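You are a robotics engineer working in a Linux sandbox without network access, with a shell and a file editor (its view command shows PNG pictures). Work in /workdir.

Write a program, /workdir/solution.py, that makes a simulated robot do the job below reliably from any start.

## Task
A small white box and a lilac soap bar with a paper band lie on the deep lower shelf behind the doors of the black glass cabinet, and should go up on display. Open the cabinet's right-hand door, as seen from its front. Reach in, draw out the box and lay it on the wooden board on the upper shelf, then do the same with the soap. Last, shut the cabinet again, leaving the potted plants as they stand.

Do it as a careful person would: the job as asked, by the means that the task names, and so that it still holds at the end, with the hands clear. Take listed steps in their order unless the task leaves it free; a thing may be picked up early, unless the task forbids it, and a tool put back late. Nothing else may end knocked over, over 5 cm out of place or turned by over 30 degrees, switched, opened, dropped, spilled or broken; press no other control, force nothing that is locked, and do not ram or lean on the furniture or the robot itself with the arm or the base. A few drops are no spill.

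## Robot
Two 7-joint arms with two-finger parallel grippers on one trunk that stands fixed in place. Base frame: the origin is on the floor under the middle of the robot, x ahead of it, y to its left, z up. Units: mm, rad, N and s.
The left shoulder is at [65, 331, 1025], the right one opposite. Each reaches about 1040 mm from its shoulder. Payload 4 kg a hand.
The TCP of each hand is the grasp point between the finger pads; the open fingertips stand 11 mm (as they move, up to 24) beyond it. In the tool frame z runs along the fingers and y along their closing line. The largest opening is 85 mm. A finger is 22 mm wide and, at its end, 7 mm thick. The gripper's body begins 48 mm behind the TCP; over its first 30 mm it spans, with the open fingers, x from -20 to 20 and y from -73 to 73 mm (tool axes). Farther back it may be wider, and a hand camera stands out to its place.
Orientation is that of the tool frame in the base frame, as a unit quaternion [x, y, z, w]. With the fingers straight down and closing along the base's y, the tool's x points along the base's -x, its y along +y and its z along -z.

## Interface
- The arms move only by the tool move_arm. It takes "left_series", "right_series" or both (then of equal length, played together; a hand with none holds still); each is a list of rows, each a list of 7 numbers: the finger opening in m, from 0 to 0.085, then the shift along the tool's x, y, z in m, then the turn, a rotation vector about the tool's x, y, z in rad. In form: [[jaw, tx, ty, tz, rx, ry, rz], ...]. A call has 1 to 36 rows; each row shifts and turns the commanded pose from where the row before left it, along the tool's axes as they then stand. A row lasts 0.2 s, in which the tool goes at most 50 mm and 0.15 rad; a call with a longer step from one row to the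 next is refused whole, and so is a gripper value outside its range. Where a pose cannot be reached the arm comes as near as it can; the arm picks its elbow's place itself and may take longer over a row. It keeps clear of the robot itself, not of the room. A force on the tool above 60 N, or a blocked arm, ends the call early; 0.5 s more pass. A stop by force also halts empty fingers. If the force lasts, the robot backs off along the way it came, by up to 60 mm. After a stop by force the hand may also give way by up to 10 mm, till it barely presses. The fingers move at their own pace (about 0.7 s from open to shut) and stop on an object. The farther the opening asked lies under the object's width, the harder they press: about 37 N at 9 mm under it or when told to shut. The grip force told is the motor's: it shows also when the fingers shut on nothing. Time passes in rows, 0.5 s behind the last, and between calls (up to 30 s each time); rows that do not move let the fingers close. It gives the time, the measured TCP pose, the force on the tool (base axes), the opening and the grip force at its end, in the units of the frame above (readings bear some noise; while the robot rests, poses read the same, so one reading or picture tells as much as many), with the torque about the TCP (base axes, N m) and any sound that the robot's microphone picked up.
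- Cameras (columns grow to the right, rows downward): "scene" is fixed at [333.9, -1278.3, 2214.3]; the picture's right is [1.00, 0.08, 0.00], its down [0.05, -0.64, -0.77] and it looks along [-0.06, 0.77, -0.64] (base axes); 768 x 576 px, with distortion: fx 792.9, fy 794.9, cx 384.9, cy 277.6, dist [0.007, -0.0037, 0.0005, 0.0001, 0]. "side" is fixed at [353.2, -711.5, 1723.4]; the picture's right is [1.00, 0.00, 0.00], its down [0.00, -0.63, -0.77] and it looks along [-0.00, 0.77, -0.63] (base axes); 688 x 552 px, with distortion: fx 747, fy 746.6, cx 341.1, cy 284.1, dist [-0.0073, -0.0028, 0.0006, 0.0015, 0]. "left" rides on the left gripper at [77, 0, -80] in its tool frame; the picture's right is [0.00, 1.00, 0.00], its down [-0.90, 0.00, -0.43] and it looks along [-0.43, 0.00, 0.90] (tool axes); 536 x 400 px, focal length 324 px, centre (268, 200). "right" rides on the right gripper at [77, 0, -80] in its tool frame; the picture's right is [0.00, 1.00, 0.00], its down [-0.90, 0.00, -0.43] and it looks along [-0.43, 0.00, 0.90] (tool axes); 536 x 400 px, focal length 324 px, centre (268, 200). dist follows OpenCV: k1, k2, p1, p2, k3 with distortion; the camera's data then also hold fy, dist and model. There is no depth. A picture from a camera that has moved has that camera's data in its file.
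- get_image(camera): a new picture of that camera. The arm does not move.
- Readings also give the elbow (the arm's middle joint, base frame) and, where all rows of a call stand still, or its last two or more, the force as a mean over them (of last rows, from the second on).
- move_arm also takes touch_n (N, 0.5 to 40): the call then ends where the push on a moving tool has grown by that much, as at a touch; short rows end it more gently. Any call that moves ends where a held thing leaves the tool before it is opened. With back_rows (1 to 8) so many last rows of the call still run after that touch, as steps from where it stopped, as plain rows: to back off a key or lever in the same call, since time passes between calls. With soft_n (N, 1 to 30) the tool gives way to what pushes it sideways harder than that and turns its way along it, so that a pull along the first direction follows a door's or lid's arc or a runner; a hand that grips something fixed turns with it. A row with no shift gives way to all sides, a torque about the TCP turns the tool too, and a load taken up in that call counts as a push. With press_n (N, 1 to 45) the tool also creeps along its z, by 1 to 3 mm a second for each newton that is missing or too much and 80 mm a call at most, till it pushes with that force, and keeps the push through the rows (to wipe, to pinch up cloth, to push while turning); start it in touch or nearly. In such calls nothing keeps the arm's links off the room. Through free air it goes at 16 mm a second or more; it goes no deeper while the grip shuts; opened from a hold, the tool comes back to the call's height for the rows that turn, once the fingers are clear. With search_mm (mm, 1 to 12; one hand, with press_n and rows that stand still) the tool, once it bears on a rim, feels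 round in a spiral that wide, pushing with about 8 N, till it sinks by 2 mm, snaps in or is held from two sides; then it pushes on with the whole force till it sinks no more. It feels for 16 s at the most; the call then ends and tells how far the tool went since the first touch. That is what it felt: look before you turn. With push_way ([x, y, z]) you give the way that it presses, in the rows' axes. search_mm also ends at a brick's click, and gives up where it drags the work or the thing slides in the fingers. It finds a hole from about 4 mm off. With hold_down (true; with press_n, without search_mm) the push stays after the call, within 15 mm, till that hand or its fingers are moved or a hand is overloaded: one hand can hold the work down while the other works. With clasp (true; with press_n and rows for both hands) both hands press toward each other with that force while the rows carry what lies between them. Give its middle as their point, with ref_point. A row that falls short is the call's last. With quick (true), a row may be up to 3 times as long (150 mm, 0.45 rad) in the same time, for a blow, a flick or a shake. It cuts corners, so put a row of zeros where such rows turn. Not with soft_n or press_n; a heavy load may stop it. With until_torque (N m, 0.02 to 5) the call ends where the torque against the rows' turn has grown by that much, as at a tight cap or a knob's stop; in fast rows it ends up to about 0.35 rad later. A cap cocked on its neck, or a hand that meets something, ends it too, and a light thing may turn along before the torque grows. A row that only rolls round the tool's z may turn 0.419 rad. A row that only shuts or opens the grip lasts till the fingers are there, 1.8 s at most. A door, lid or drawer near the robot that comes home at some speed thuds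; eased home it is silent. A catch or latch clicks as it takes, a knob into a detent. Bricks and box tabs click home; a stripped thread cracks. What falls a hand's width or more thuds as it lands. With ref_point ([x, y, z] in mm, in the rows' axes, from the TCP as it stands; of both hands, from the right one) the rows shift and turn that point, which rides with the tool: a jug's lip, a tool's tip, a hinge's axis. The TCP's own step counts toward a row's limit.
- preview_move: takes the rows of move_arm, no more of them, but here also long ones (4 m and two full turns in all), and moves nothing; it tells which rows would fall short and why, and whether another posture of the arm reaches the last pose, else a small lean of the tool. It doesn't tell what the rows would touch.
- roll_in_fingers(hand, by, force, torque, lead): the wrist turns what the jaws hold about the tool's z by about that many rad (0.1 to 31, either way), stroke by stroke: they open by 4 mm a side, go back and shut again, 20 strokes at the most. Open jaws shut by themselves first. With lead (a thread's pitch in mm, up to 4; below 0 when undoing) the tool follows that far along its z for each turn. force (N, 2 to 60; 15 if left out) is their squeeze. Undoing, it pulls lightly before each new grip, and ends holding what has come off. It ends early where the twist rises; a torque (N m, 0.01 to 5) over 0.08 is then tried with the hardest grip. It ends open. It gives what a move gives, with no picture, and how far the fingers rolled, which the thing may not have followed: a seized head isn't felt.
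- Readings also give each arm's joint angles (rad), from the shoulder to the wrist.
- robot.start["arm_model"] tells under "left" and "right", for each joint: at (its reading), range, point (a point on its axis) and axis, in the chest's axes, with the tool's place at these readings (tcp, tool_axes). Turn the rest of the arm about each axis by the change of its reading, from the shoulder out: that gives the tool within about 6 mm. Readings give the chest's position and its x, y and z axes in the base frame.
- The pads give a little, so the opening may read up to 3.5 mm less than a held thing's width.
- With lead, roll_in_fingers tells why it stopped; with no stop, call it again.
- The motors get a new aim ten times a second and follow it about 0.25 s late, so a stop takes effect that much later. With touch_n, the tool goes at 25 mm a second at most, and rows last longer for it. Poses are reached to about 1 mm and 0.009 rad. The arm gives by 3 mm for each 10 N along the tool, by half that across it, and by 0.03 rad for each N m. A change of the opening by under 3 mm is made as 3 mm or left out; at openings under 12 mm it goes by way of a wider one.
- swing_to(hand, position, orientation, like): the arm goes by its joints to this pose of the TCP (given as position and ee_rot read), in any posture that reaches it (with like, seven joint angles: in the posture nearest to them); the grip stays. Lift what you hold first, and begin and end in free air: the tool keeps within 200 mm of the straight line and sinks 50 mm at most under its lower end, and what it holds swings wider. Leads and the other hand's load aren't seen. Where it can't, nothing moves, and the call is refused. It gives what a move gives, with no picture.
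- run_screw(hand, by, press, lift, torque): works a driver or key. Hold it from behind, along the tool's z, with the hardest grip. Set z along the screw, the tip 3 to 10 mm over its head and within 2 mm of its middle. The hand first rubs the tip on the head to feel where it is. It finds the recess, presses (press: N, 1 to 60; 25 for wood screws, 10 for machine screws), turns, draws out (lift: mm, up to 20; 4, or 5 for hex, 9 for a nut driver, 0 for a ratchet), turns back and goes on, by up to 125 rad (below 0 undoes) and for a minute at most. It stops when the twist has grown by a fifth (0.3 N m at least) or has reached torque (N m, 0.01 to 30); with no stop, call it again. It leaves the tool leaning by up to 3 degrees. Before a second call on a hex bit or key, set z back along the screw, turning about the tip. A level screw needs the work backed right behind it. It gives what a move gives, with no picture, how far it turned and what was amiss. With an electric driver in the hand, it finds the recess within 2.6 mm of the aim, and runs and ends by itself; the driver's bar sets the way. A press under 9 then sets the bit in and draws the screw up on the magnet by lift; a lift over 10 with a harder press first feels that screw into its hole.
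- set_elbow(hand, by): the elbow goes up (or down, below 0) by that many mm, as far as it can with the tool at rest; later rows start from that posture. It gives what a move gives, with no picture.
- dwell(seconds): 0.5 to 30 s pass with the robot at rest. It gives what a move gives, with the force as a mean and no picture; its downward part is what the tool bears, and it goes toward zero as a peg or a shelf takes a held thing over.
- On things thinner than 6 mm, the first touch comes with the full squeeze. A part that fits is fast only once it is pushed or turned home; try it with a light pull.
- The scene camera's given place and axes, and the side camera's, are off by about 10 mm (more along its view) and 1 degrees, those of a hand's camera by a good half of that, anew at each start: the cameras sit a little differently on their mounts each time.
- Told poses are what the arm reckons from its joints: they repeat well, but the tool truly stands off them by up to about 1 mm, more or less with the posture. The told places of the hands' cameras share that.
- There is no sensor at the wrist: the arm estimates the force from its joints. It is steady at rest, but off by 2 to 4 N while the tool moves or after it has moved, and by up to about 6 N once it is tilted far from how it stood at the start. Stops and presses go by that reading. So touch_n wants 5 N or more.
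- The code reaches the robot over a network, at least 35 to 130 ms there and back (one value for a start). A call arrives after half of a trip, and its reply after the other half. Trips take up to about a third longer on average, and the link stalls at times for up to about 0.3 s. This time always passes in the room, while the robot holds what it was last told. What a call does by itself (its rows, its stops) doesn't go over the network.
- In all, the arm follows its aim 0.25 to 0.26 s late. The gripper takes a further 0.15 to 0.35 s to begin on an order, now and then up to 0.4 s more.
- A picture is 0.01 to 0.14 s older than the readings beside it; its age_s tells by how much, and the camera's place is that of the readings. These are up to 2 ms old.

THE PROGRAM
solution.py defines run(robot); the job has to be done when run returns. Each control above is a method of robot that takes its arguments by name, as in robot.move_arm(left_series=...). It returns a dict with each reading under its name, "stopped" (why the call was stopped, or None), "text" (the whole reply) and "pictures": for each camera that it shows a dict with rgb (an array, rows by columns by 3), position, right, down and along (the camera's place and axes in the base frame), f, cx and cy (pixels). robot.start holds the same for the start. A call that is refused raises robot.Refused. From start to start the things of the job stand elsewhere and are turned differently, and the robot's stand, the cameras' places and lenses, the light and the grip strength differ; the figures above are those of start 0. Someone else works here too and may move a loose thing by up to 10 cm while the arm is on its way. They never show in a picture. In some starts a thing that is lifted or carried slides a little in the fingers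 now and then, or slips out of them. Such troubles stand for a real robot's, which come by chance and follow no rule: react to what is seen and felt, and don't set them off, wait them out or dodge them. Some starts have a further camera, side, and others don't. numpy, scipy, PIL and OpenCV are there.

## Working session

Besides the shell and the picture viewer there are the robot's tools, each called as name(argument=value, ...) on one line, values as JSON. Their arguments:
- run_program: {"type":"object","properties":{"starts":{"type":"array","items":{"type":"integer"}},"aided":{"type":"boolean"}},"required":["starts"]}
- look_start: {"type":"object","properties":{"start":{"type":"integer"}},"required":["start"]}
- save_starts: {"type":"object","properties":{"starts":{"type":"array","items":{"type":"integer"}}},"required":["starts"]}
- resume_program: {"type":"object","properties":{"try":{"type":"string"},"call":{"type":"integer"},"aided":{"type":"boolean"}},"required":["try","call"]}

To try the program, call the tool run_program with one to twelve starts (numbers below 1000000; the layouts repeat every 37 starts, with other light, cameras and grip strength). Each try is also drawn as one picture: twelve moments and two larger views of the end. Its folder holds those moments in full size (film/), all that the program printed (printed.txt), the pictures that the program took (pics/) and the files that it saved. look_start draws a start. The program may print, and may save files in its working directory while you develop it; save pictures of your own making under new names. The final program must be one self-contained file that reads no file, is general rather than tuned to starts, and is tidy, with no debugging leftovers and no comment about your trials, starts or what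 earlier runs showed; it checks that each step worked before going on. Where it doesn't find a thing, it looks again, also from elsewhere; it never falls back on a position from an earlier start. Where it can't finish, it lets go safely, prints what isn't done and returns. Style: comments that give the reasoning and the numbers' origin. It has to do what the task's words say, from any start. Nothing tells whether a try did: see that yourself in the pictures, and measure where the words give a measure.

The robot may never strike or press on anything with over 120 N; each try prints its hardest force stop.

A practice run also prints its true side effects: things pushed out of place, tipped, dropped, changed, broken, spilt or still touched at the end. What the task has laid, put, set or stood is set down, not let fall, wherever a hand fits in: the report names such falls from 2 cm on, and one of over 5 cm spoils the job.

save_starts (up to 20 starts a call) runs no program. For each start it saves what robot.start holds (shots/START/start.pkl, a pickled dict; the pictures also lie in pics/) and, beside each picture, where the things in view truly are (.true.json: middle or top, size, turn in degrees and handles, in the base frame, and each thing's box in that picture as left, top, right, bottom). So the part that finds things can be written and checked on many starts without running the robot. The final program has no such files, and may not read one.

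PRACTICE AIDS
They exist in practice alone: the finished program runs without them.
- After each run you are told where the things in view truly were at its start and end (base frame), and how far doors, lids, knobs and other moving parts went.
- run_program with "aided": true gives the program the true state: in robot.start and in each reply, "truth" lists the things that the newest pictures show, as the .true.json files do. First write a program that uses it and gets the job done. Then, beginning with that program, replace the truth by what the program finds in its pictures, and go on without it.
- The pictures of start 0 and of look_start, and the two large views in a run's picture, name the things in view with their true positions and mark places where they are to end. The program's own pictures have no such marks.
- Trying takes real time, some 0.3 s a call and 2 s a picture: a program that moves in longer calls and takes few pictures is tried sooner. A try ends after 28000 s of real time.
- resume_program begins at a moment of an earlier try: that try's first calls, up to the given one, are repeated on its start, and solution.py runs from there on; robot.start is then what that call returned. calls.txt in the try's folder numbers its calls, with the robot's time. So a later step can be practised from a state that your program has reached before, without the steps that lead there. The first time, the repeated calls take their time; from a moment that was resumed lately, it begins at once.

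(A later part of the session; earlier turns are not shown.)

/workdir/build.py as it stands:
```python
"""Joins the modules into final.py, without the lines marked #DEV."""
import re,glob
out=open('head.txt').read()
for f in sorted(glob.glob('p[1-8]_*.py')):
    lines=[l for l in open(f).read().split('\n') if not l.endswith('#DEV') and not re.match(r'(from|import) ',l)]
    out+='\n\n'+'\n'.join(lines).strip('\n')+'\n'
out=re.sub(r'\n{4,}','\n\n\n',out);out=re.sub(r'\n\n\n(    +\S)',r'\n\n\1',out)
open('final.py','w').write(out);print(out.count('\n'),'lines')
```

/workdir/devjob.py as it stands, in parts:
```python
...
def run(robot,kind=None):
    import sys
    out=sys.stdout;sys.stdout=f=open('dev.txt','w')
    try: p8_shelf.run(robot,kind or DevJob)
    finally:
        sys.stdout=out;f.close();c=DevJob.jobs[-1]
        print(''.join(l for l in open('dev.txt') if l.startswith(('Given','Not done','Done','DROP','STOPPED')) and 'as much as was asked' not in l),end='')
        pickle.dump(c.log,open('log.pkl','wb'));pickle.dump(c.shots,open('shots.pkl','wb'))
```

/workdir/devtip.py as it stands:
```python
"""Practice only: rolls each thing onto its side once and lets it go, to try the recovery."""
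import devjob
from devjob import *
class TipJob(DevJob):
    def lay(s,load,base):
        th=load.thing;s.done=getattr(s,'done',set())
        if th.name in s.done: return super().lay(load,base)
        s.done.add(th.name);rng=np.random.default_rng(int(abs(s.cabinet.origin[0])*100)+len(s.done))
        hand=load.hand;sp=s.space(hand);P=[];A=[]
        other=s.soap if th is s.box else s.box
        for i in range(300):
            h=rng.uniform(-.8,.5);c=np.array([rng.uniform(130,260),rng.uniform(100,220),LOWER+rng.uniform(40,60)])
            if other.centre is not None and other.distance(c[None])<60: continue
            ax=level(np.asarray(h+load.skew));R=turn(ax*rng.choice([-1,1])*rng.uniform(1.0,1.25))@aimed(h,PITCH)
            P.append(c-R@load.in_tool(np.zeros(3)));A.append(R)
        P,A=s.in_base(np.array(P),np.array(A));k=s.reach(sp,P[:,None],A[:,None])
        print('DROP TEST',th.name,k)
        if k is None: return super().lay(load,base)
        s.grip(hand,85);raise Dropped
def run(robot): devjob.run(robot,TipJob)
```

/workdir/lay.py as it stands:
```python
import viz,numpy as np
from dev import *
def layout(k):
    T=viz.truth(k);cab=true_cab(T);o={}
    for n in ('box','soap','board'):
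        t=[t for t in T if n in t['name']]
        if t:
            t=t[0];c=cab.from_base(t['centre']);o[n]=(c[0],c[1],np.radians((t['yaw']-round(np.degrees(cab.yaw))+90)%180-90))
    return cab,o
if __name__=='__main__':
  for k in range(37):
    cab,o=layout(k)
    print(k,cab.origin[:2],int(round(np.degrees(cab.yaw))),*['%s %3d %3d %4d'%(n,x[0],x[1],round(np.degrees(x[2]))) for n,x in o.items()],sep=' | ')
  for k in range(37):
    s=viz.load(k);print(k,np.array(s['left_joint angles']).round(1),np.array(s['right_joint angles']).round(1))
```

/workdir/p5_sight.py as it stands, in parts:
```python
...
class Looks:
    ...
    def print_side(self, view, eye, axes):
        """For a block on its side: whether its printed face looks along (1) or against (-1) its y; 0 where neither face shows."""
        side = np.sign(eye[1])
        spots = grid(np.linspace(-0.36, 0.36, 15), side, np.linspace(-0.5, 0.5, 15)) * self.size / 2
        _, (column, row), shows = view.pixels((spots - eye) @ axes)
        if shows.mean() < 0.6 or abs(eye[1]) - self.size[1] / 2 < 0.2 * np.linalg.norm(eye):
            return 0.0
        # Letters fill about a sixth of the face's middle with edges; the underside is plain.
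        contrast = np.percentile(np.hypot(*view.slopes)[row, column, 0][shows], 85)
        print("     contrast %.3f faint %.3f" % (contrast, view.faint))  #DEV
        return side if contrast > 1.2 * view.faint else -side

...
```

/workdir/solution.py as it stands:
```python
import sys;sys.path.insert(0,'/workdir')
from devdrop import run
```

```bash
cd /workdir && sed -n 1,290p p8_shelf.py
```

```text
from p7_things import *

# ---- Strokes inside the cabinet --------------------------------------------------------------------------------------

# Places (u, v, z) for the tool, about 110 mm above a shelf, from which its camera sees that shelf's parts.
LOWER_VIEWS = [(90, 170, 860), (-30, 170, 850), (50, 100, 850), (50, 240, 850)]
UPPER_VIEWS = [(-30, 180, 1175), (50, 150, 1165), (-50, 110, 1190), (-20, 250, 1190)]
# Just inside the middle of the doorway, where a thing is easiest to grip.
DOORWAY = (140.0, 170.0)
# A load comes in 32 mm above its spot, so that it clears the board even when it has slid down in the fingers.
HOVER = 32.0
# The room that the hand keeps from the cabinet: the errors of the cabinet's fit and of the arm, twice over.
LEEWAY = 9.0


def on_tool(points, positions, axes):
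    return points @ np.swapaxes(axes, -1, -2) + positions[..., None, :]


class Draws(dict):
    """Random choices, each an array with one row for a draw; they are thinned out together."""

    __getattr__, __setattr__ = dict.__getitem__, dict.__setitem__

    def keep(self, which):
        return Draws({name: values[which] for name, values in self.items()})

    def repeated(self, times):
        return self.keep(np.tile(np.arange(len(self.cost)), times))

    def best(self, count):
        return self.keep(np.argsort(self.cost)[:count])


class Strokes(Watcher):
    """Draws the hand's strokes in the cabinet's frame at random, and weighs them.

    A cost is about 100 for a stroke that needs care; terms like 400 / room make tight places dear. The cheap tests come
    first, the arm's postures last."""

    leeway = LEEWAY

    def in_base(self, positions, axes):
        return self.cabinet.to_base(positions), self.cabinet.rot @ axes

    def heading(self, hand):
        along = self.pose(hand)[1][:, 2] @ self.cabinet.rot
        return np.arctan2(along[1], along[0])

    def front_edge(self):
        """How far out the upper shelf, or the board on it, stands."""
        return 10.0 if self.board.centre is None else min(44.0, self.board.corners()[:, 0].min())

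    def hand_room(self, hand, positions, axes, opening):
        """Quick test of tool poses (n, poses): the room left for hand and wrist."""
        balls = np.array(HAND_BALLS + finger_balls(opening)[5::7] + finger_balls(opening)[6::7] + WRIST_BALLS, float)
        at = on_tool(balls[:, :3], positions, axes)
        room = np.minimum(box_distance(at, self.case), box_distance(at @ about_z(self.door), DOOR)) - balls[:, 3]
        # The wrist has to be 330 to 732 mm from the shoulder: the elbow at its tightest easy bend, and nearly straight.
        span = np.linalg.norm(at[..., -1, :] - self.cabinet.from_base(self.arms[hand].shoulder), axis=-1)
        return np.minimum(room.min(axis=-1), np.minimum(732 - span, span - 330)).min(axis=-1)

    def free_room(self, thing, foot, points, taller=0.0):
        """Room between points (..., n, 3) and the walls, the plants and the other things that stand above a foot."""
        room = box_distance(points, self.case[self.case[:, 1, 2] > foot + 5]).min(axis=-1)
        for other in self.others(thing):
            if other.top > foot + 5:
                room = np.minimum(room, other.distance(points, taller))
        return room

    def fitting(self, hand, d, positions, axes, opening):
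        """Keep the draws whose tool poses leave the hand its leeway, and charge them for the room that they lack."""
        room = self.hand_room(hand, positions, axes, opening)
        d.cost = d.cost + 400 / np.clip(room, 1, 30)
        return d.keep(room > self.leeway)

    def headings(self, spots):
        """Random headings for tool positions (n, 3) that put the wrist, 255 mm behind, into the doorway."""
        wrist = self.rng.uniform(55, 280 + 0.6 * np.maximum(260 - spots[:, 0], 0))
        return np.arcsin(np.clip((spots[:, 1] - wrist) / 255, -0.9, 0.9))

    def grasps(self, hand, thing, d, most_skew):
        """Strokes that grip a thing where the draws put it: hover, come up to it, close in, lift.

        The soap is short enough to go between the fingers crosswise, too. A small skew is taken out as the fingers shut.
        The grip is near the middle, which leaves the pads little to twist; the TCP stays a bit short of it, as the pads
        reach on."""
        count = len(d.cost)
        d.across = (self.rng.random(count) < 0.35) & (thing.size[0] < 78)
        d.skew = self.rng.uniform(-most_skew, most_skew, count)
        d.heading = wrap(d.yaw - d.skew + d.across * np.pi / 2, np.pi)
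        d.along = self.rng.uniform(-0.3, -0.08, count) * np.where(d.across, thing.size[1], thing.size[0])
        d.opening = np.minimum(np.where(d.across, thing.size[0], thing.size[1]) + self.rng.uniform(12, 40, count), 85.0)
        # Only those whose wrist is anywhere near the doorway are worked out.
        d = d.keep(np.flatnonzero(np.abs(d.centre[:, 1] - 255 * np.sin(d.heading) - 210) < 170)[:4000])
        rise = np.clip(level(d.heading) @ thing.slope, -0.25, 0.25)
        lying, axes = aimed(d.heading + d.skew, -rise), aimed(d.heading, PITCH - rise)
        at = d.centre + lying[..., 2] * d.along[:, None] + lying[..., 0] * (GRIP_HEIGHT - thing.size[2] / 2)
        fingers = on_tool(finger_points(d.opening), at, axes)
        own, others = block_distance(fingers, d.centre, d.yaw, thing.size), self.free_room(thing, thing.foot, fingers)
        hover = at + [0, 0, thing.size[2] - 4] - 45 * level(d.heading)
        lifted = at + [0, 0, 18 + 50 * np.linalg.norm(thing.slope)]
        d.grasp_at = np.stack([hover, at - 25 * axes[..., 2], at, lifted], axis=1)
        d.grasp_axes = np.stack([axes] * 3 + [aimed(d.heading, PITCH)], axis=1)
        d.cost = d.cost + 2000 * d.skew ** 2 + 0.06 * (d.along + 10) ** 2
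        d.cost += 200 / np.clip(own, 1, 12) + 150 / np.clip(others, 1, 12)
        d = d.keep((own > 3.5) & (others > 3.0))
        return self.fitting(hand, d, d.grasp_at, d.grasp_axes, 70.0)

    def drag_through(self, d, spots, headings):
        """Make the draws into strokes: two poses to come down, six that press, one to lift off."""
        at, axes = self.pressing(d, spots, headings)
        hover = at[:, :1] + [0, 0, 18] - 30 * level(d.first)[:, None]
        d.drag_at = np.concatenate([hover, at[:, :1] + [0, 0, 9], at, at[:, -1:] + [0, 0, 14]], axis=1)
        d.drag_axes = axes[:, [0, 0, 0, 1, 2, 3, 4, 5, 5]]

    def pressing(self, d, spots, headings):
        """Tool poses (n, poses) that press the fingertips' lower edges 3 mm into spots.

        The arm gives way, and that comes to about 5 N: the pads hold better than the shelf, and the carton bears it."""
        axes = aimed(headings, d.pitch[:, None])
        tips = np.c_[np.full(len(spots), -11.0), np.zeros(len(spots)), tip_reach(d.spread)]
        return spots - [0, 0, 3] - np.einsum("nkij,nj->nki", axes, tips), axes

    def presses(self, hand, thing, count=5000):
        """Ways to set both fingertips on a thing's top, as far apart as it allows, at some offset along its length."""
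        d = Draws(offset=self.rng.triangular(-1, 0, 1, count) * (thing.size[0] / 2 - 13))
        d.pitch = self.rng.uniform(0.8, 1.35, count) * PITCH
        along = level(np.asarray(thing.yaw))
        d.spot = np.r_[thing.centre[:2], thing.top] + d.offset[:, None] * (along + [0, 0, along @ thing.slope])
        d.first = self.headings(d.spot)
        spans = np.c_[np.full(count, thing.size[1] / 2 - 6.5), thing.size[0] / 2 - 9 - np.abs(d.offset)]
        # On a sloping top only one tip would bear, so there the fingers stay shut.
        widest = 3.5 if thing.slope.any() else 32.0
        d.lever = np.minimum((spans / (np.abs(level(d.first - thing.yaw)[:, :2]) + 1e-6)).min(axis=1), widest)
        d.spread, d.cost = np.maximum(2 * d.lever - 7, 0), 110 + 0.05 * d.offset ** 2
        return d.keep(self.hand_room(hand, *self.pressing(d, d.spot[:, None], d.first[:, None]), 40.0) > self.leeway)

    def drags(self, hand, thing, count=12000):
        """Strokes that press on a thing's top and slide it, turning it as the hand turns."""
        d, share = self.presses(hand, thing), np.linspace(0, 1, 6)
        d = d.keep(np.resize(np.arange(len(d.cost)), count if len(d.cost) else 0))
        count = len(d.cost)
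        goals = np.c_[self.rng.uniform((110, 55), (330, 260), (count, 2)), d.spot[:, 2]]
        goals = d.spot + (goals - d.spot) * np.sqrt(self.rng.uniform(0.03, 1, (count, 1)))
        bend = self.rng.normal(0, 30, (count, 1, 3)) * [1, 1, 0] * (4 * share * (1 - share))[:, None]
        spots = d.spot[:, None] + share[:, None] * (goals - d.spot)[:, None] + bend
        length = np.linalg.norm(np.diff(spots, axis=1), axis=2).sum(axis=1)
        # Twisted on the spot, the tips slip. While the thing slides it turns easily: by 0.00035 rad for each mm of way
        # and each mm of the tips' lever.
        most = 3.5e-4 * d.lever * length
        angles = np.clip(self.headings(goals) - d.first, -most, most)[:, None] * share
        centres = spots - d.offset[:, None, None] * level(thing.yaw + angles) - [0, 0, thing.size[2] / 2]
        d.centre, d.yaw = centres[:, -1], wrap(thing.yaw + angles[:, -1], np.pi)
        self.drag_through(d, spots, d.first[:, None] + angles)
        rooms = self.free_room(thing, thing.foot, outline(centres, thing.yaw + angles, thing.size), taller=200.0)
        d.cost = d.cost + 0.2 * length + 30 * np.abs(angles[:, -1])
        d.cost += 100 / np.clip(rooms[:, 1:].min(axis=1), 2, 15) + 200 / np.clip(rooms[:, -1], 2, 30)
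        # The thing's middle stays well inside the edge of what it lies on.
        if thing.foot > BOARD_TOP - 2 and self.board.centre is not None:
            borne = self.board.inset(centres) > 10
        else:
            borne = centres[..., 0].min(axis=1) > min(90, thing.centre[0] - 1)
        d = d.keep(np.flatnonzero((rooms.min(axis=1) > np.minimum(4.0, rooms[:, 0] - 1)) & borne)[:6000])
        return self.fitting(hand, d, d.drag_at[:, ::2], d.drag_axes[:, ::2], 40.0)

    def topples(self, hand, thing):
        """Strokes that press on a thing on its side, 9 mm from one long edge, and rock it over so that it lies print up.

        It is past its balance at 0.58 rad (26 mm thick, 40 mm high) at the latest; the stroke goes on to 0.75."""
        d, (_, thick, height), angles = self.presses(hand, thing), thing.size, np.linspace(0, 0.75, 6)[:, None]
        across = level(np.asarray(thing.yaw + np.pi / 2)) * self.rng.choice([-1, 1], (len(d.cost), 1))
        spots = d.spot[:, None] + across[:, None] * (thick / 2 - 9 * np.cos(angles) + height * np.sin(angles))
        spots[..., 2:] += 9 * np.sin(angles) + height * (np.cos(angles) - 1)
        d.spread, d.yaw = 0 * d.spread, np.full(len(d.cost), thing.yaw)
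        d.centre = thing.centre + across * (thick + height) / 2
        self.drag_through(d, spots, d.first[:, None] + 0 * angles.T)
        room = self.free_room(thing, thing.foot, outline(d.centre, d.yaw, thing.flat.size))
        d = d.keep((room > 4) & (d.centre[:, 0] > 85) & (across @ thing.printed < 0.5))
        return self.fitting(hand, d, d.drag_at[:, ::2], d.drag_axes[:, ::2], 40.0)

    def doable(self, hand, d, kinds):
        """Of the draws, the cheapest whose strokes the arm can do: (cost, first kind, draw), or None."""
        found = []
        for k in np.argsort(d.cost)[thinned(len(d.cost), 60)]:
            if len(found) > 3 or found and d.cost[k] > min(f[0] for f in found):
                break
            here, way = self.joints(hand)[None], 0.0
            for kind in kinds:
                space = self.space(hand, d.opening[k] if kind == "grasp" else d.spread[k], touching=True)
                entries = self.entries(space, *self.in_base(d[kind + "_at"][k], d[kind + "_axes"][k]), self.leeway - 2)
                if len(entries) < 2:
                    break
                way += 0.02 * sweeps(entries, here).min() + 30 / len(entries)
            else:
                found.append((d.cost[k] + way, kinds[0], d.keep(k)))
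        return min(found, key=lambda f: f[0], default=None)

    def next_stroke(self, hand, thing, most_skew):
        """A grasp; else a drag that leads to one; else a drag that turns the thing toward one."""
        d = Draws(cost=np.zeros(4000), centre=np.tile(thing.centre, (4000, 1)), yaw=np.full(4000, thing.yaw))
        plans = [self.doable(hand, self.grasps(hand, thing, d, most_skew), ["grasp"])]
        # A drag with the grasp after it costs 190 at the least.
        if not plans[0] or plans[0][0] > 190:
            d = self.drags(hand, thing)
            plans.append(self.doable(hand, self.grasps(hand, thing, d.repeated(3), 0.03), ["drag", "grasp"]))
            if not any(plans):
                askew = np.abs(wrap(d.yaw, np.pi / (2 if thing.size[0] < 78 else 1)))
                astray = np.linalg.norm(d.centre[:, :2] - DOORWAY, axis=1)
                d.cost = d.cost + 600 * np.maximum(askew - 0.25, 0) + 1.2 * astray
                plans.append(self.doable(hand, d, ["drag"]))
        print("  plans", [p and round(p[0]) for p in plans])  #DEV
        return min(filter(None, plans), key=lambda plan: plan[0], default=(0, None, None))[1:]

    def clear_way(self, hand, thing):
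        """A drag that takes the other loose thing away from this one and from the room in front of it."""
        other = self.soap if thing is self.box else self.box
        lane = thing.centre + np.linspace(0, 1, 5)[:, None] * (np.r_[DOORWAY, thing.centre[2]] - thing.centre)
        if other.centre is None or other.distance(lane) > 75:
            return other, None
        d = self.drags(hand, other)
        d.cost = d.cost - 2 * np.minimum(np.linalg.norm(d.centre[:, None] - lane, axis=2).min(axis=1), 140)
        plan = self.doable(hand, d, ["drag"])
        return other, plan and plan[2]

    def spots(self, load, base, count=3000):
        """Ways to lay a load wholly on a base: come in above the spot, go down, back out."""
        size = load.thing.size
        d = Draws(heading=self.rng.uniform(-1.0, 0.6, count))
        offsets = np.c_[self.rng.uniform(-1, 1, (count, 2)) * (base.size[:2] / 2 - 25), np.zeros(count)]
        d.centre = base.centre + offsets @ about_z(base.yaw).T
        d.centre[:, 2], d.yaw = base.top + size[2] / 2, d.heading + load.skew
        ring, ahead, axes = outline(d.centre, d.yaw, size), level(d.heading), aimed(d.heading, PITCH)
        at = d.centre - ahead * load.middle[0] - [0, 0, load.middle[2]]
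        way_in = np.concatenate([ring, ring - 50 * ahead[:, None], on_tool(finger_points(load.opening), at, axes)], axis=1)
        inset, room = base.inset(ring), self.free_room(load.thing, base.top, way_in)
        d.at = np.stack([at + [0, 0, HOVER] - 30 * ahead, at + [0, 0, HOVER], at, at + [0, 0, 18] - 55 * ahead], axis=1)
        d.axes = np.stack([axes] * 4, axis=1)
        d.cost = 250 / np.clip(inset + 2, 1, 18) + 150 / np.clip(room, 1, 18) + 0.5 * np.maximum(130 - d.centre[:, 0], 0)
        # The board may stand out toward the door; the load has to end well behind the glass shelf's edge all the same.
        d = d.keep((inset > 2) & (room > 4) & (d.centre[:, 0] > 100))
        return self.fitting(load.hand, d, d.at, d.axes, load.opening)

    def best_spots(self, load, base):
        """The box's spots are weighed by what they leave for the soap, too."""
        d = self.spots(load, base)
        if base is self.board and load.thing is self.box and not self.on_show(self.soap):
            later = self.spots(Load(self.soap, load.hand, False, -12.0), base).best(150)
            lane = np.stack([later.centre, later.centre - 50 * level(later.heading)], axis=1)
            # The soap and the open fingers beside it need 58 mm to either side of their lane.
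            spare = block_distance(lane, d.centre[:, None], d.yaw[:, None], load.thing.size)
            d.cost = d.cost + (later.cost + 4 * np.maximum(58 - spare, 0)).min(axis=1, initial=999)
        return d.best(40)

    def carries(self, load, start, heading):
        """Strokes that carry a load from near a start on the lower shelf round the glass shelf's edge, and lay it on the
        board.

        Outside the cabinet a load that slips is lost to the floor, so the way out is kept short: 18 mm from the edge."""
        d = self.best_spots(load, self.board).repeated(160)
        count = len(d.cost)
        sides = np.c_[self.rng.uniform(70, 260, (count, 2)), d.at[:, 0, 1]]
        headings = np.c_[self.rng.uniform(-1.1, 0.8, (count, 2)), d.heading]
        ahead = load.front * np.cos(headings[:, 1]) + load.width / 2 * np.abs(np.sin(headings[:, 1]))
        out = self.rng.uniform(self.front_edge() - 8, 44, count) - ahead - 18
        # Eight knots, with their corners cut; side and heading pass from the start's over the edge's to the spot's. At
        # 1133 mm the load clears a thing that is already on the board by 18 mm.
        blend = np.array([(1, 0, 0), (0.5, 0.5, 0), (0, 1, 0), (0, 1, 0), (0, 1, 0), (0, 1, 0), (0, 0.5, 0.5), (0, 0, 1)]).T
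        depths = np.broadcast_arrays(min(start[0], 110), 25, np.minimum(out + 55, 20), out, out, out, 60, d.at[:, 0, 0])
        heights = np.broadcast_arrays(835, 900, 975, 1010, 1075, 1133, 1133, d.at[:, 0, 2])
        knots = np.stack([np.transpose(depths), sides @ blend, np.transpose(heights), headings @ blend], axis=2).repeat(2, axis=1)
        knots = (knots[:, :-2] + knots[:, 1:-1]) / 2
        at, axes = knots[..., :3], aimed(knots[..., 3], PITCH)
        ring = load.in_tool(outline(np.zeros(3), np.zeros(()), load.thing.size))
        room = self.free_room(load.thing, LOWER, on_tool(ring, at, axes)).min(axis=1)
        d.at, d.axes = np.concatenate([at, d.at], axis=1), np.concatenate([axes, d.axes], axis=1)
        d.cost = d.cost + 12 * np.abs(np.diff(headings, prepend=heading)).sum(axis=1)
        d.cost += 0.04 * np.abs(np.diff(sides, prepend=start[1])).sum(axis=1) + 400 / np.clip(room, 1, 26)
        d = d.keep(room > 15)
        return self.fitting(load.hand, d, d.at[:, :-4], d.axes[:, :-4], load.width).best(250)

    def better_hand(self):
        """The hand that reaches more poses deep on both shelves. In doubt the left one, as the right can then keep the
        door."""
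        spots = self.rng.uniform((200, 80, LOWER + GRIP_HEIGHT), (330, 240, LOWER + GRIP_HEIGHT), (300, 3))
        spots[::2, 2] = BOARD_TOP + 40
        poses = list(zip(*self.in_base(spots, aimed(self.rng.uniform(-0.9, 0.7, 300), PITCH))))
        counts = {}
        for hand, arm in self.arms.items():
            space = self.space(hand, 60.0, np.radians(85), alone=True, touching=True)
```

```bash
cd /workdir && sed -n 290,540p p8_shelf.py
```

```text
            space = self.space(hand, 60.0, np.radians(85), alone=True, touching=True)
            postures = [arm.postures(at, axes, 12) for at, axes in poses]
            counts[hand] = sum(np.any(arm.easy(q) & (space.clearance(q) > 8)) for q in postures)
        print("coverage", counts)  #DEV
        return "right" if counts["right"] > 1.15 * counts["left"] else "left"


# ---- The job ---------------------------------------------------------------------------------------------------------

class Job(Strokes):
    """Looks, acts and looks again, till each thing lies on the board."""

    def __init__(self, robot):
        super().__init__(robot)
        # Where a load is put back if it finds no place on the board.
        self.free_shelf = Thing("lower shelf", (220, 220, 20))
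        self.free_shelf.centre = np.array([180.0, 160.0, LOWER - 10])

    def go_near(self, hand, spots):
        """Take the tool, pointing in, through places (u, v, z) of the cabinet's frame, or a little beside them."""
        d = Draws(off=self.rng.uniform(-1, 1, (600, 3)), heading=self.rng.uniform(-1.0, 0.7, (600, 1)))
        d.at, d.axes = spots + (d.off * (10, 45, 10))[:, None], aimed(d.heading + np.zeros(len(spots)), np.radians(26))
        d.cost = 8 * (d.off ** 2).sum(axis=1) + 20 * np.abs(d.heading[:, 0] - self.heading(hand) / 2)
        d = self.fitting(hand, d, d.at, d.axes, self.jaw[hand]).best(200)
        positions, axes = self.in_base(d.at, d.axes)
        k = self.reach(self.space(hand), positions, axes, room=12.0)
        return k is not None and not (len(spots) > 1 and self.glide(hand, positions[k, 1:], axes[k, 1:], 30))

    def survey(self, hand, spot):
        """Look from a place; from above, the way down leads round the glass shelf's edge."""
        u, ways = self.front_edge() - 60, [[spot]]
        if spot[2] < UPPER < self.pose(hand)[0][2]:
            ways.insert(0, [(u, 170, 1130), (u, 170, 1000), (u, 170, 860), spot])
        if any(self.go_near(hand, np.array(way)) for way in ways):
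            self.look(hand)

    def seek(self, hand, thing):
        """Look for a thing whose place is unknown, by turns on the shelf where the hand is and on the other."""
        views = [UPPER_VIEWS, LOWER_VIEWS] if self.pose(hand)[0][2] > UPPER else [LOWER_VIEWS, UPPER_VIEWS]
        if thing is self.board:
            views = [UPPER_VIEWS]
        for spot in [spot for part in (slice(2), slice(2, 4)) for spots in views for spot in spots[part]]:
            if thing.centre is None:
                print("  seeking", thing.name, spot)  #DEV
                self.survey(hand, spot)
        if thing.centre is None:
            raise Stuck(f"the {thing.name} is nowhere to be seen")

    def clamp(self, hand, thing, width):
        """Shut the fingers step by step till they squeeze as hard as the thing needs."""
        self.grip(hand, width + 1.0)
        while self.squeeze(hand) < thing.squeeze - 3 and self.jaw[hand] > width - 9:
            # The squeeze grows by 3.3 N or more a mm, up to its limit at 9 mm; a step under 3 mm may be left out.
            self.grip(hand, self.jaw[hand] - max(3.2, (thing.squeeze - self.squeeze(hand)) / 3.3 + 1.7))
            self.now = self.robot.dwell(seconds=0.5)
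            print("  clamp %.1f" % self.jaw[hand], self.width(hand), self.squeeze(hand))  #DEV
        return self.holds(hand, width)

    def approach(self, hand, thing, positions, axes, opening, sequels=None):
        """Go to a stroke's beginning and look again. Gives the stroke, fitted to what is seen now; None if the thing has
        moved.

        Where it can, the arm takes a posture from which it can go on through one of the sequels."""
        self.jaw[hand] = opening
        centre, yaw, choices = thing.centre, thing.yaw, [(positions[None], axes[None])]
        if sequels and len(sequels.cost):
            link = straight((positions[-1], axes[-1]), (sequels.at[:, 0], sequels.axes[:, 0]), 50)
            choices.insert(0, [np.concatenate([first.repeat(len(last), axis=0), middle, last], axis=1)
                               for first, middle, last in zip(choices[0], link, (sequels.at, sequels.axes))])
        space, work = self.space(hand), self.space(hand, touching=True)
        if all(self.reach(space, *self.in_base(*strokes), work, self.leeway - 3) is None for strokes in choices):
            return None
        self.grip(hand, opening)
        self.look(hand)
        if not thing.is_near(centre, yaw, 6):
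            return None
        # Both pictures tell the turn about equally well, so their mean is taken.
        swing = about_z(0.5 * wrap(thing.yaw - yaw, np.pi))
        return self.in_base((positions - centre) @ swing.T + thing.centre, swing @ axes)

    def drag(self, hand, thing, draw):
        """Slide or topple a thing, and see where it has got to. A touch above its top means that it isn't as it was
        seen."""
        print("  drag", thing.name, thing.centre.round(), round(np.degrees(thing.yaw)), "to", draw.centre.round(), round(np.degrees(draw.yaw)), "spread", draw.spread.round())  #DEV
        stroke = self.approach(hand, thing, draw.drag_at, draw.drag_axes, draw.spread)
        if stroke:
            positions, axes = stroke
            if not self.glide(hand, positions[1:2], axes[1:2], 8, touch_n=7):
                self.glide(hand, positions[2:8], axes[2:8], 8, loaded=True)
                thing.centre, thing.yaw = draw.centre, draw.yaw
            print("   pressing", self.force(hand))  #DEV
            self.shift(hand, [0, 0, 16] - 22 * level(self.heading(hand) + self.cabinet.yaw), 10)
            self.look(hand)

    def grasp(self, hand, thing, draw):
        """Grip a thing and lift it; tells whether it is held. If not, let go, back off and look."""
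        print("  grasp", thing.name, thing.centre.round(), round(np.degrees(thing.yaw)), "heading %.0f skew %.0f along %.0f open %.0f" % (np.degrees(draw.heading), np.degrees(draw.skew), draw.along, draw.opening), "across" * int(draw.across))  #DEV
        load = Load(thing, hand, draw.across, draw.along)
        going_up = thing.top < UPPER and self.board.centre is not None
        carries = self.carries(load, draw.grasp_at[-1], draw.heading) if going_up else None
        stroke = self.approach(hand, thing, draw.grasp_at, draw.grasp_axes, draw.opening, carries)
        if stroke:
            positions, axes = stroke
            if not self.glide(hand, positions[1:3], axes[1:3], 8, touch_n=7) and self.clamp(hand, thing, load.width):
                self.held, thing.centre = load, None
                self.glide(hand, positions[3:], axes[3:], 8)
                return True
            self.grip(hand, draw.opening)
            self.glide(hand, positions[:1], axes[:1])
            self.look(hand)
        return False

    def make_room(self, hand, thing, setbacks):
        """No stroke will do. By turns look again, where the plant shows too, and move the other thing; ask for less leeway."""
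        other, draw = self.clear_way(hand, thing) if setbacks % 2 else (None, None)
        if draw:
            self.drag(hand, other, draw)
        else:
            self.survey(hand, (UPPER_VIEWS if thing.top > UPPER else LOWER_VIEWS)[3 - setbacks % 4])
        self.leeway = max(LEEWAY - 2 * setbacks, 3.0)

    def pick(self, hand, thing):
        """Get a thing into the fingers. Each stroke is planned from a new picture, and allows a little more skew."""
        setbacks, self.leeway = 0, LEEWAY
        for attempt in range(20):
            self.seek(hand, thing)
            topple = thing.tipped and attempt < 5 and self.doable(hand, self.topples(hand, thing), ["drag"])
            kind, draw = topple[1:] if topple else self.next_stroke(hand, thing, np.radians(6 + attempt / 3))
            if kind == "grasp":
                if self.grasp(hand, thing, draw):
                    return
            elif kind == "drag" and attempt % 6 < 5:
                self.drag(hand, thing, draw)
            else:
                self.make_room(hand, thing, setbacks)
                setbacks += 1
        raise Stuck(f"the {thing.name} could not be gripped")

    def bring_over(self, load, base, carry):
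        """Bring the load to just before a free spot on a base. Gives the spot, or None."""
        hand = load.hand
        here = self.cabinet.from_base(self.pose(hand)[0])
        d = self.carries(load, here, self.heading(hand)) if carry else self.best_spots(load, base)
        positions, axes = self.in_base(d.at, d.axes)
        # The last four poses lay the load down, slowly, and so need less room.
        rooms = np.where(np.arange(-positions.shape[1], 0) < -4, 12.0, 6.0)
        k = self.reach(self.space(hand), positions, axes, self.space(hand, load.opening, touching=True), rooms, 18.0)
        print("  bring", carry, len(d.cost), k, "t %.1f" % self.now["t"])  #DEV
        if k is None or carry and self.glide(hand, positions[k, 1:-3], axes[k, 1:-3], 40):
            return None
        return d.keep(k)

    def lay(self, load, base):
        """Set the load down on a base, once a last picture shows the base unmoved and the spot free."""
        hand, thing = load.hand, load.thing
        for attempt in range(6):
            self.seek(hand, base)
            seen = base.centre, base.yaw
            spot = self.bring_over(load, base, attempt < 2 and self.pose(hand)[0][2] < UPPER - 60 < base.top)
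            if spot is None:
                continue
            self.look(hand)
            room = self.free_room(thing, base.top, outline(spot.centre, spot.yaw, thing.size))
            if not base.is_near(*seen, 10) or room < 1:
                continue
            print("  lay at", spot.centre.round(), np.degrees(spot.yaw).round(), "cost", spot.cost.round(), "t %.1f" % self.now["t"])  #DEV
            (_, above, down, back), axes = self.in_base(spot.at[-4:], spot.axes[-1:])
            self.glide(hand, [above], axes, 12)
            # Down to the touch. One that comes over 6 mm early may be the drift of the force reading, or a corner of a
            # load that hangs askew; a second push settles it.
            for _ in range(2):
                if self.pose(hand)[0][2] > down[2] + 6:
                    self.glide(hand, [down - [0, 0, 1.5]], axes, 3, touch_n=7)
                    print("  down", self.force(hand), self.pose(hand)[0] - down)  #DEV
            self.grip(hand, load.opening)
            self.held, thing.centre, thing.yaw, thing.fallen = None, spot.centre, spot.yaw, thing.tipped
            thing.slope = thing.printed = np.zeros(3)
            self.glide(hand, [back], axes, 12)
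            self.look(hand)
            return
        raise Stuck(f"there is no place on the {base.name} for the {thing.name}")

    def lose_load(self):
        """After a slip: open the fingers, and look where the thing went."""
        print("DROPPED at", self.cabinet.from_base(self.pose(self.held.hand)[0]), self.now["stopped"], self.now.get("heard"))  #DEV
        load, self.held = self.held, None
        load.thing.fallen = True
        self.grip(load.hand, 85.0)
        self.look(load.hand)

    def put_on_show(self, hand, thing):
        """Pick a thing and lay it till it is seen on the board. One that fell there is taken up and laid properly."""
        for _ in range(6):
            self.seek(hand, thing)
            self.seek(hand, self.board)
            if self.on_show(thing):
                return
            try:
                self.pick(hand, thing)
                print("picked", thing.name, self.now["t"])  #DEV
                self.lay(self.held, self.board)
                print("laid", thing.name, thing.centre, np.degrees(thing.yaw), self.now["t"])  #DEV
            except Dropped:
                self.lose_load()
        raise Stuck(f"the {thing.name} doesn't stay on the board")

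    def stock(self):
        self.locate()
        hand = self.better_hand()
        self.open_door(let_go=hand == "right")
        self.seek(hand, self.board)
        for thing in (self.box, self.soap):
            self.survey(hand, LOWER_VIEWS[0])
            self.put_on_show(hand, thing)
        # Either thing may have been moved since it was laid.
        self.survey(hand, UPPER_VIEWS[0])
        for thing in (self.box, self.soap):
            self.put_on_show(hand, thing)

    def attempt(self, step, *arguments):
        """Do a step; whatever ends it early, the hands still have to let go and the door has to be shut."""
        self.stops = 0
        try:
            step(*arguments)
        except Dropped:
            self.attempt(self.lose_load)
        except Exception as reason:
            if not isinstance(reason, Stuck): import traceback; traceback.print_exc(file=__import__("sys").stdout)  #DEV
            print("Given up:", reason)


def run(robot):
    job = Job(robot)
    job.attempt(job.stock)
    if job.held:
        job.attempt(job.lay, job.held, job.free_shelf)
    if job.door > 0:
        job.attempt(job.shut_door)
    if job.at_door:
        job.attempt(job.leave_handle)
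    missing = [f"the {thing.name} isn't laid on the board" for thing in (job.box, job.soap) if not job.on_show(thing)]
    missing += ["the door isn't shut"] * (job.door > 0)
    print("Not done: " + "; ".join(missing) if missing else "Done: box and soap lie on the board, and the door is shut.")
```

```bash
cd /workdir && cat fake.py | head -40; cat devdrop.py | tail -20; cat devtip.py | tail -8; cat moved.sh; awk 'length>128 && !/#DEV$/ {print FILENAME":"FNR": "length}' p*_*.py
```

```text
"""Kinematic stand-in for the robot: pinv tracking, no physics."""
import viz,json
from p3_plan import *
class Fake:
    class Refused(Exception): pass
    def __init__(s,k):
        s.k=k;s.start=viz.load(k);s.start['truth']=viz.truth(k);s.now=dict(s.start);s.arms={h:Arm(s.start,h) for h in ('left','right')};s.trace=[];s.calls=0
        for h in s.arms: s.set(h,np.array(s.start[h+'_joint angles']))
        s.start=dict(s.now)
    def set(s,h,q):
        p,R=s.arms[h].pose(q);s.now[h+'_joint angles']=q;s.now[h+'_position']=p;s.now[h+'_ee_rot']=Rotation.from_matrix(R).as_quat()
        s.trace.append((h,q))
    def move_arm(s,left_series=None,right_series=None,**k):
        h='left' if left_series else 'right';rows=np.array(left_series or right_series);a=s.arms[h];q=np.array(s.now[h+'_joint angles']);p,R=a.pose(q)
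        assert len(rows)<=36 and np.linalg.norm(rows[:,1:4],axis=1).max()<=.05 and np.linalg.norm(rows[:,4:],axis=1).max()<=.15,rows
        for r in rows:
            d=R@r[1:4]*500
            for i in range(2):
                p=p+d;R=R@turn(r[4:]/2);q=a.refine(q,p,R)[0][0]
            s.set(h,q)
        s.now[h+'_width']=rows[-1,0]*1000;s.now['t']+=.2*len(rows)+.6;s.calls+=1
        return dict(s.now)
    def set_elbow(s,hand,by):
        a=s.arms[hand];q=np.array(s.now[hand+'_joint angles']);p,R=a.pose(q);z=a.elbow(q)[0,2]+by
        for i in range(400):
            if abs(a.elbow(q)[0,2]-z)<5: break
            n=np.linalg.svd(a.jacobian(q)[2][0])[2][6]
            n*=np.sign((a.elbow(q+n*.001)-a.elbow(q))[0,2]*by)
            q2,ok=a.refine(q+n*.02,p,R)
            if not ok[0] or (a.elbow(q2)-a.elbow(q))[0,2]*by<=0: break
            q=q2[0];s.set(hand,q)
        s.now['t']+=1+i*.04;s.calls+=1
        return dict(s.now)
    def preview_move(s,**k): return {}
    def get_image(s,camera): return dict(s.now)
    def dwell(s,seconds): return dict(s.now)

import lay,time,os
from p8_shelf import *
from dev import true_cab
from devjob import *
class DropJob(DevJob):
    def lay(s,load,base):
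        th=load.thing;s.done=getattr(s,'done',set())
        if th.name in s.done: return super().lay(load,base)
        s.done.add(th.name);rng=np.random.default_rng(int(abs(s.cabinet.origin[0])*100)+len(s.done))
        spot=s.bring_over(load,base,True);h=s.heading(load.hand)
        under=s.board;ax=level(np.asarray(h+load.skew))
        C=np.c_[rng.uniform(100,300,9000),rng.uniform(60,240,9000),np.full(9000,under.top+13+rng.uniform(22,45))]
        ins=under.inset(C[:,None]);ok=(ins<-3)&(ins>-12)
        if th is s.soap: ok&=s.box.distance(C[:,None])>65
        C=C[ok]
        if not len(C): return super().lay(load,base)
        par=np.abs(under.inset((C+20*ax)[:,None])-under.inset((C-20*ax)[:,None]))
        c=C[np.argmin(np.linalg.norm(C-spot.at[-4],axis=1)+rng.uniform(0,30,len(C))+10*par)]
        at=c-level(np.asarray(h))*load.middle[0]-[0,0,load.middle[2]];here=s.cabinet.from_base(s.pose(load.hand)[0]);R=s.aim[load.hand][1]
        z=max(here[2],at[2]+6)
        s.glide(load.hand,s.cabinet.to_base([np.r_[here[:2],z],np.r_[at[:2],z],at]),[R]*3,12)
        print('DROP TEST',th.name,c.round(),'on',under.name);s.grip(load.hand,85);raise Dropped
def run(robot): devjob.run(robot,DropJob)
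            if other.centre is not None and other.distance(c[None])<60: continue
            ax=level(np.asarray(h+load.skew));R=turn(ax*rng.choice([-1,1])*rng.uniform(1.0,1.25))@aimed(h,PITCH)
            P.append(c-R@load.in_tool(np.zeros(3)));A.append(R)
        P,A=s.in_base(np.array(P),np.array(A));k=s.reach(sp,P[:,None],A[:,None])
        print('DROP TEST',th.name,k)
        if k is None: return super().lay(load,base)
        s.grip(hand,85);raise Dropped
def run(robot): devjob.run(robot,TipJob)
export OMP_NUM_THREADS=1
timeout 570 python3 t_moved.py $1 $2 0 3 2 4 8 5 12 6 36 10 > tmp/ma.txt 2>&1 & timeout 570 python3 t_moved.py $1 $2 35 34 7 22 28 1 16 24 25 9 19 > tmp/mb.txt 2>&1; wait; cat tmp/ma.txt tmp/mb.txt | cut -c1-220
p5_sight.py:374: 130
p8_shelf.py:271: 130
```

```bash
cd /workdir && sed -n 40,200p fake.py; head -12 t_moved.py; grep -n "run(" t_moved.py tmp/*.py | grep -v "^tmp/e[123]" | head
```

```text
from dev import true_cab
class FakeJob(Job):
    """things follow the plan ideally"""
    def __init__(s,robot):
        super().__init__(robot);s.true={};s.kinds='';s.plan_time=0;s.pending=None;s.floor=[];s.wanted=None;s.looks=0;s.moved=set();s.rng=np.random.default_rng(int(os.environ.get("SEED",1))*100+robot.k)
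        for n,x in lay.layout(robot.k)[1].items(): s.true[n]=[np.array([x[0],x[1],1056. if n=='board' else 756.]),x[2]]
    def locate(s): s.cabinet=true_cab(s.robot.start['truth'])
    def view(s,*a): pass
    def place_cabinet(s,*a,**k): pass
    def sight_door(s): return True
    def look(s,hand):
        upper=s.pose(hand)[0][2]>UPPER;s.looks+=1
        from t_moved import POTS,displaced
        if s.rng.random()<.5: s.case=np.concatenate([CASE,POT+np.r_[POTS[s.robot.k],0]])
        if os.environ.get('MOVE') and not upper and s.wanted is not None and s.wanted.name not in s.moved and s.wanted.centre is not None and s.wanted.centre[2]<1000:
            s.moved.add(s.wanted.name);s.true[s.wanted.name]=list(displaced(s,s.robot.k,s.wanted,s.rng))
        for t in s.things:
            c,y=s.true[t.name]
            if s.held and t is s.held.thing or (t.centre is not None and t.name!='board' and t.centre[2]>1000) or upper!=(c[2]>1000): continue
            t.centre,t.yaw=c.copy(),y
    def approach(s,hand,thing,*a):
        r=super().approach(hand,thing,*a)
        if r is None: s.kinds+='!'
        elif s.pending: s.true[thing.name]=s.pending
        return r
    def drag(s,hand,thing,d):
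        s.kinds+='d' if thing is s.wanted else 'X';s.pending=[d.centre+np.r_[s.rng.normal(0,3,2),0],d.yaw+s.rng.normal(0,.06)]
        super().drag(hand,thing,d);s.pending=None
    def grasp(s,hand,thing,d):
        s.kinds+='g';s.pending=None
        return super().grasp(hand,thing,d)
    def lay(s,load,base):
        n=len(s.robot.trace);t=s.now['t'];super().lay(load,base)
        Q=np.array([q for h,q in s.robot.trace[n:] if h==load.hand]);p,R=s.arms[load.hand].pose(Q);c=s.cabinet.from_base(p+R@load.in_tool(np.zeros(3)))
        out=(c[:,0]<np.where(c[:,2]>UPPER,46,20))
        s.floor.append('%d/%d %.0fs tilt %.0f'%(out.sum(),len(c),s.now['t']-t,np.degrees(np.arccos(np.clip((R@aimed(0.,PITCH)[2])[:,2].min(),-1,1)))))
    def search(s,*a):
        if s.held: s.kinds+='~'
        return super().search(*a)
    def next_stroke(s,hand,thing,skew):
        t=time.time();kind,d=super().next_stroke(hand,thing,skew);s.plan_time+=time.time()-t;s.wanted=thing
        if not kind: s.kinds+='?'
        return kind,d
    def width(s,hand):
        if getattr(s,'way',None) is not None and hand=='right' and s.jaw[hand]==0 and s.cabinet.from_base(s.pose(hand)[0])[0]<10: return 8.
        return super().width(hand)
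    def clamp(s,hand,thing,width): s.grip(hand,width);return True
    def holds(s,hand,width): return True
"""Stroke planning alone, for things moved by 40..100 mm. usage: t_moved.py box|soap n layouts..."""
import sys,fake,time,io,contextlib,pickle,os
from p8_shelf import *
POTS={0:(131,345),1:(176,326),2:(111,345),3:(130,345),4:(129,345),5:(152,345),6:(115,345),7:(112,345),8:(194,345),9:(164,345),10:(138,345),11:(138,345),12:(149,345),13:(147,345),14:(127,344),15:(109,345),16:(131,344),17:(131,345),18:(123,345),19:(175,365),20:(136,345),21:(120,345),22:(175,325),23:(152,345),24:(159,344),25:(196,344),26:(136,344),27:(158,345),28:(176,344),29:(148,344),30:(150,345),31:(146,345),32:(126,345),33:(144,344),34:(109,345),35:(149,345),36:(162,345)}
def ready(k):
    r=fake.Fake(k);j=fake.FakeJob(r);j.locate();f=f'tmp/ready{k}.pkl'
    if os.path.exists(f):
        hand,q,j.door,j.way,j.jaw,j.at_door=pickle.load(open(f,'rb'))
        for h in q: r.set(h,q[h])
        j.now=dict(r.now);j.aim={h:j.pose(h) for h in q}
    else:
        hand=j.better_hand();j.open_door(hand=='right');j.seek(hand,j.board);j.survey(hand,LOWER_VIEWS[0])
tmp/sol_aided.py:3:def run(robot):
```

```bash
cd /workdir && cat >> fake.py <<'EOF'
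import p8_shelf
def run(robot,kind):
    made=[];keep=p8_shelf.Job
    p8_shelf.Job=lambda r:(made.append(kind(r)),made[0])[1]
    try: p8_shelf.run(robot)
    finally: p8_shelf.Job=keep
    return made[0]
EOF
python3 - <<'EOF'
s=open('devjob.py').read()
s=s.replace("    try: p8_shelf.run(robot,kind or DevJob)\n","    p8_shelf.Job=kind or DevJob\n    try: p8_shelf.run(robot)\n")
open('devjob.py','w').write(s)
s=open('p5_sight.py').read()
s=s.replace('''"""For a block on its side: whether its printed face looks along (1) or against (-1) its y; 0 where neither face shows."""''','''"""For a block on its side: whether its print looks along (1) or against (-1) its y; 0 where neither face shows."""''')
open('p5_sight.py','w').write(s)
s=open('p8_shelf.py').read()
s=s.replace('''        knots = np.stack([np.transpose(depths), sides @ blend, np.transpose(heights), headings @ blend], axis=2).repeat(2, axis=1)
        knots = (knots[:, :-2] + knots[:, 1:-1]) / 2
''','''        knots = np.stack([np.transpose(depths), sides @ blend, np.transpose(heights), headings @ blend], axis=2)
        knots = knots.repeat(2, axis=1)
        knots = (knots[:, :-2] + knots[:, 1:-1]) / 2
''')
open('p8_shelf.py','w').write(s)
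EOF
python3 build.py && python3 -m py_compile final.py && grep -n "DEV\|self.note\|self.log\|self.rgb\|print(" final.py; MOVE=1 bash allfake.sh | cut -c1-100
```

```text
2116 lines
2102:            print("Given up:", reason)
2116:    print("Not done: " + "; ".join(missing) if missing else "Done: box and soap lie on the board, and the door is shut.")
0 ok sim 185 cpu 30 d!dddgg!g ['9/55 15s tilt 0', '8/47 13s tilt 0'] [-102. -102.   22.]
1 ok sim 131 cpu 17 d!dgg!g ['9/47 13s tilt 0', '8/44 12s tilt 0'] [-103. -102.   21.]
2 ok sim 162 cpu 23 g!g~g!g ['12/72 17s tilt 6', '9/47 13s tilt 0'] [-100. -101.   24.]
3 ok sim 162 cpu 32 g!g~g!g ['9/89 17s tilt 13', '9/42 12s tilt 0'] [-101. -102.   22.]
4 ok sim 165 cpu 28 d!dgg!g ['9/50 14s tilt 0', '7/44 12s tilt 0'] [-103. -103.   21.]
5 ok sim 159 cpu 21 d!dgg!g ['9/45 13s tilt 0', '7/45 13s tilt 0'] [-60. -59.  22.]
6 ok sim 244 cpu 76 d!?ddgg!g~~~ ['9/41 12s tilt 0', '17/127 29s tilt 105'] [-100. -100.   24.]
7 ok sim 146 cpu 18 d!ddgd!dg ['10/43 12s tilt 0', '9/46 13s tilt 0'] [-103. -102.   20.]
8 ok sim 182 cpu 30 d!ddgd!dg ['9/49 13s tilt 0', '8/47 13s tilt 0'] [-102. -103.   21.]
9 ok sim 155 cpu 21 d!ddgg!g ['9/43 12s tilt 0', '8/52 14s tilt 0'] [-103. -102.   20.]
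10 ok sim 202 cpu 32 g!gd!dg ['10/50 14s tilt 0', '8/44 12s tilt 0'] [-101. -100.   24.]
11 ok sim 206 cpu 32 d!ddgg!dg ['11/44 12s tilt 0', '12/45 13s tilt 0'] [-74. -75.  20.]
12 ok sim 158 cpu 22 d!dgd!dg ['9/42 12s tilt 0', '9/44 12s tilt 0'] [-100. -100.   24.]
13 ok sim 207 cpu 46 d!ddgd!g ['9/45 13s tilt 0', '9/46 13s tilt 0'] [-74. -75.  20.]
14 ok sim 169 cpu 17 d!dgd!dg ['11/46 13s tilt 0', '9/51 14s tilt 0'] [-102. -101.   23.]
15 ok sim 261 cpu 119 g!dg~~~g!dg~~~ ['31/83 22s tilt 50', '49/98 24s tilt 45'] [-101. -101.   24.]
16 ok sim 159 cpu 38 g!gg!g ['9/47 13s tilt 0', '8/59 15s tilt 0'] [-103. -102.   21.]
17 ok sim 156 cpu 34 g!gd!dg ['9/48 13s tilt 0', '8/41 12s tilt 0'] [-102. -102.   22.]
18 ok sim 128 cpu 20 g!dgg!g ['9/45 13s tilt 0', '7/50 14s tilt 0'] [-102. -103.   20.]
19 ok sim 183 cpu 34 d!dgd!g~ ['10/45 13s tilt 0', '9/93 20s tilt 21'] [-103. -102.   21.]
20 ok sim 162 cpu 26 d!ddgg!g ['10/41 12s tilt 0', '9/44 12s tilt 0'] [-103. -102.   20.]
21 ok sim 150 cpu 28 d!dgg!g ['9/45 13s tilt 0', '8/47 13s tilt 0'] [-88. -88.  22.]
22 ok sim 147 cpu 26 g!gd!dg ['9/42 12s tilt 0', '9/45 13s tilt 0'] [-103. -102.   20.]
23 ok sim 175 cpu 52 g!dgg!g ['9/48 13s tilt 0', '8/50 14s tilt 0'] [-103. -102.   21.]
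24 ok sim 135 cpu 23 d!dgg!g ['9/44 12s tilt 0', '8/44 12s tilt 0'] [-103. -102.   20.]
25 ok sim 157 cpu 27 d!dgg!dg ['10/46 13s tilt 0', '8/44 12s tilt 0'] [-103. -102.   20.]
26 ok sim 180 cpu 40 d!dgg!g ['11/46 13s tilt 0', '9/45 13s tilt 0'] [-101. -100.   24.]
27 ok sim 168 cpu 20 d!dgg!g ['9/51 14s tilt 0', '7/47 13s tilt 0'] [-103. -102.   20.]
28 ok sim 158 cpu 25 d!dgd!dg ['12/47 13s tilt 0', '11/46 13s tilt 0'] [-103. -102.   20.]
29 ok sim 146 cpu 28 d!dgd!g ['10/45 13s tilt 0', '7/42 12s tilt 0'] [-102. -101.   22.]
30 ok sim 161 cpu 31 g!gg!g ['9/47 13s tilt 0', '7/43 12s tilt 0'] [-102. -101.   23.]
32 ok sim 138 cpu 25 g!gg!g ['9/46 13s tilt 0', '8/47 13s tilt 0'] [-103. -103.   17.]
34 ok sim 178 cpu 26 d!ddgg!g ['9/47 13s tilt 0', '8/48 13s tilt 0'] [-101. -100.   24.]
```

```bash
cd /workdir && mkdir -p old/ctx6 && cp p*_*.py head.txt final.py old/ctx6/ && cp final.py solution.py
```

```text
(no output)
```

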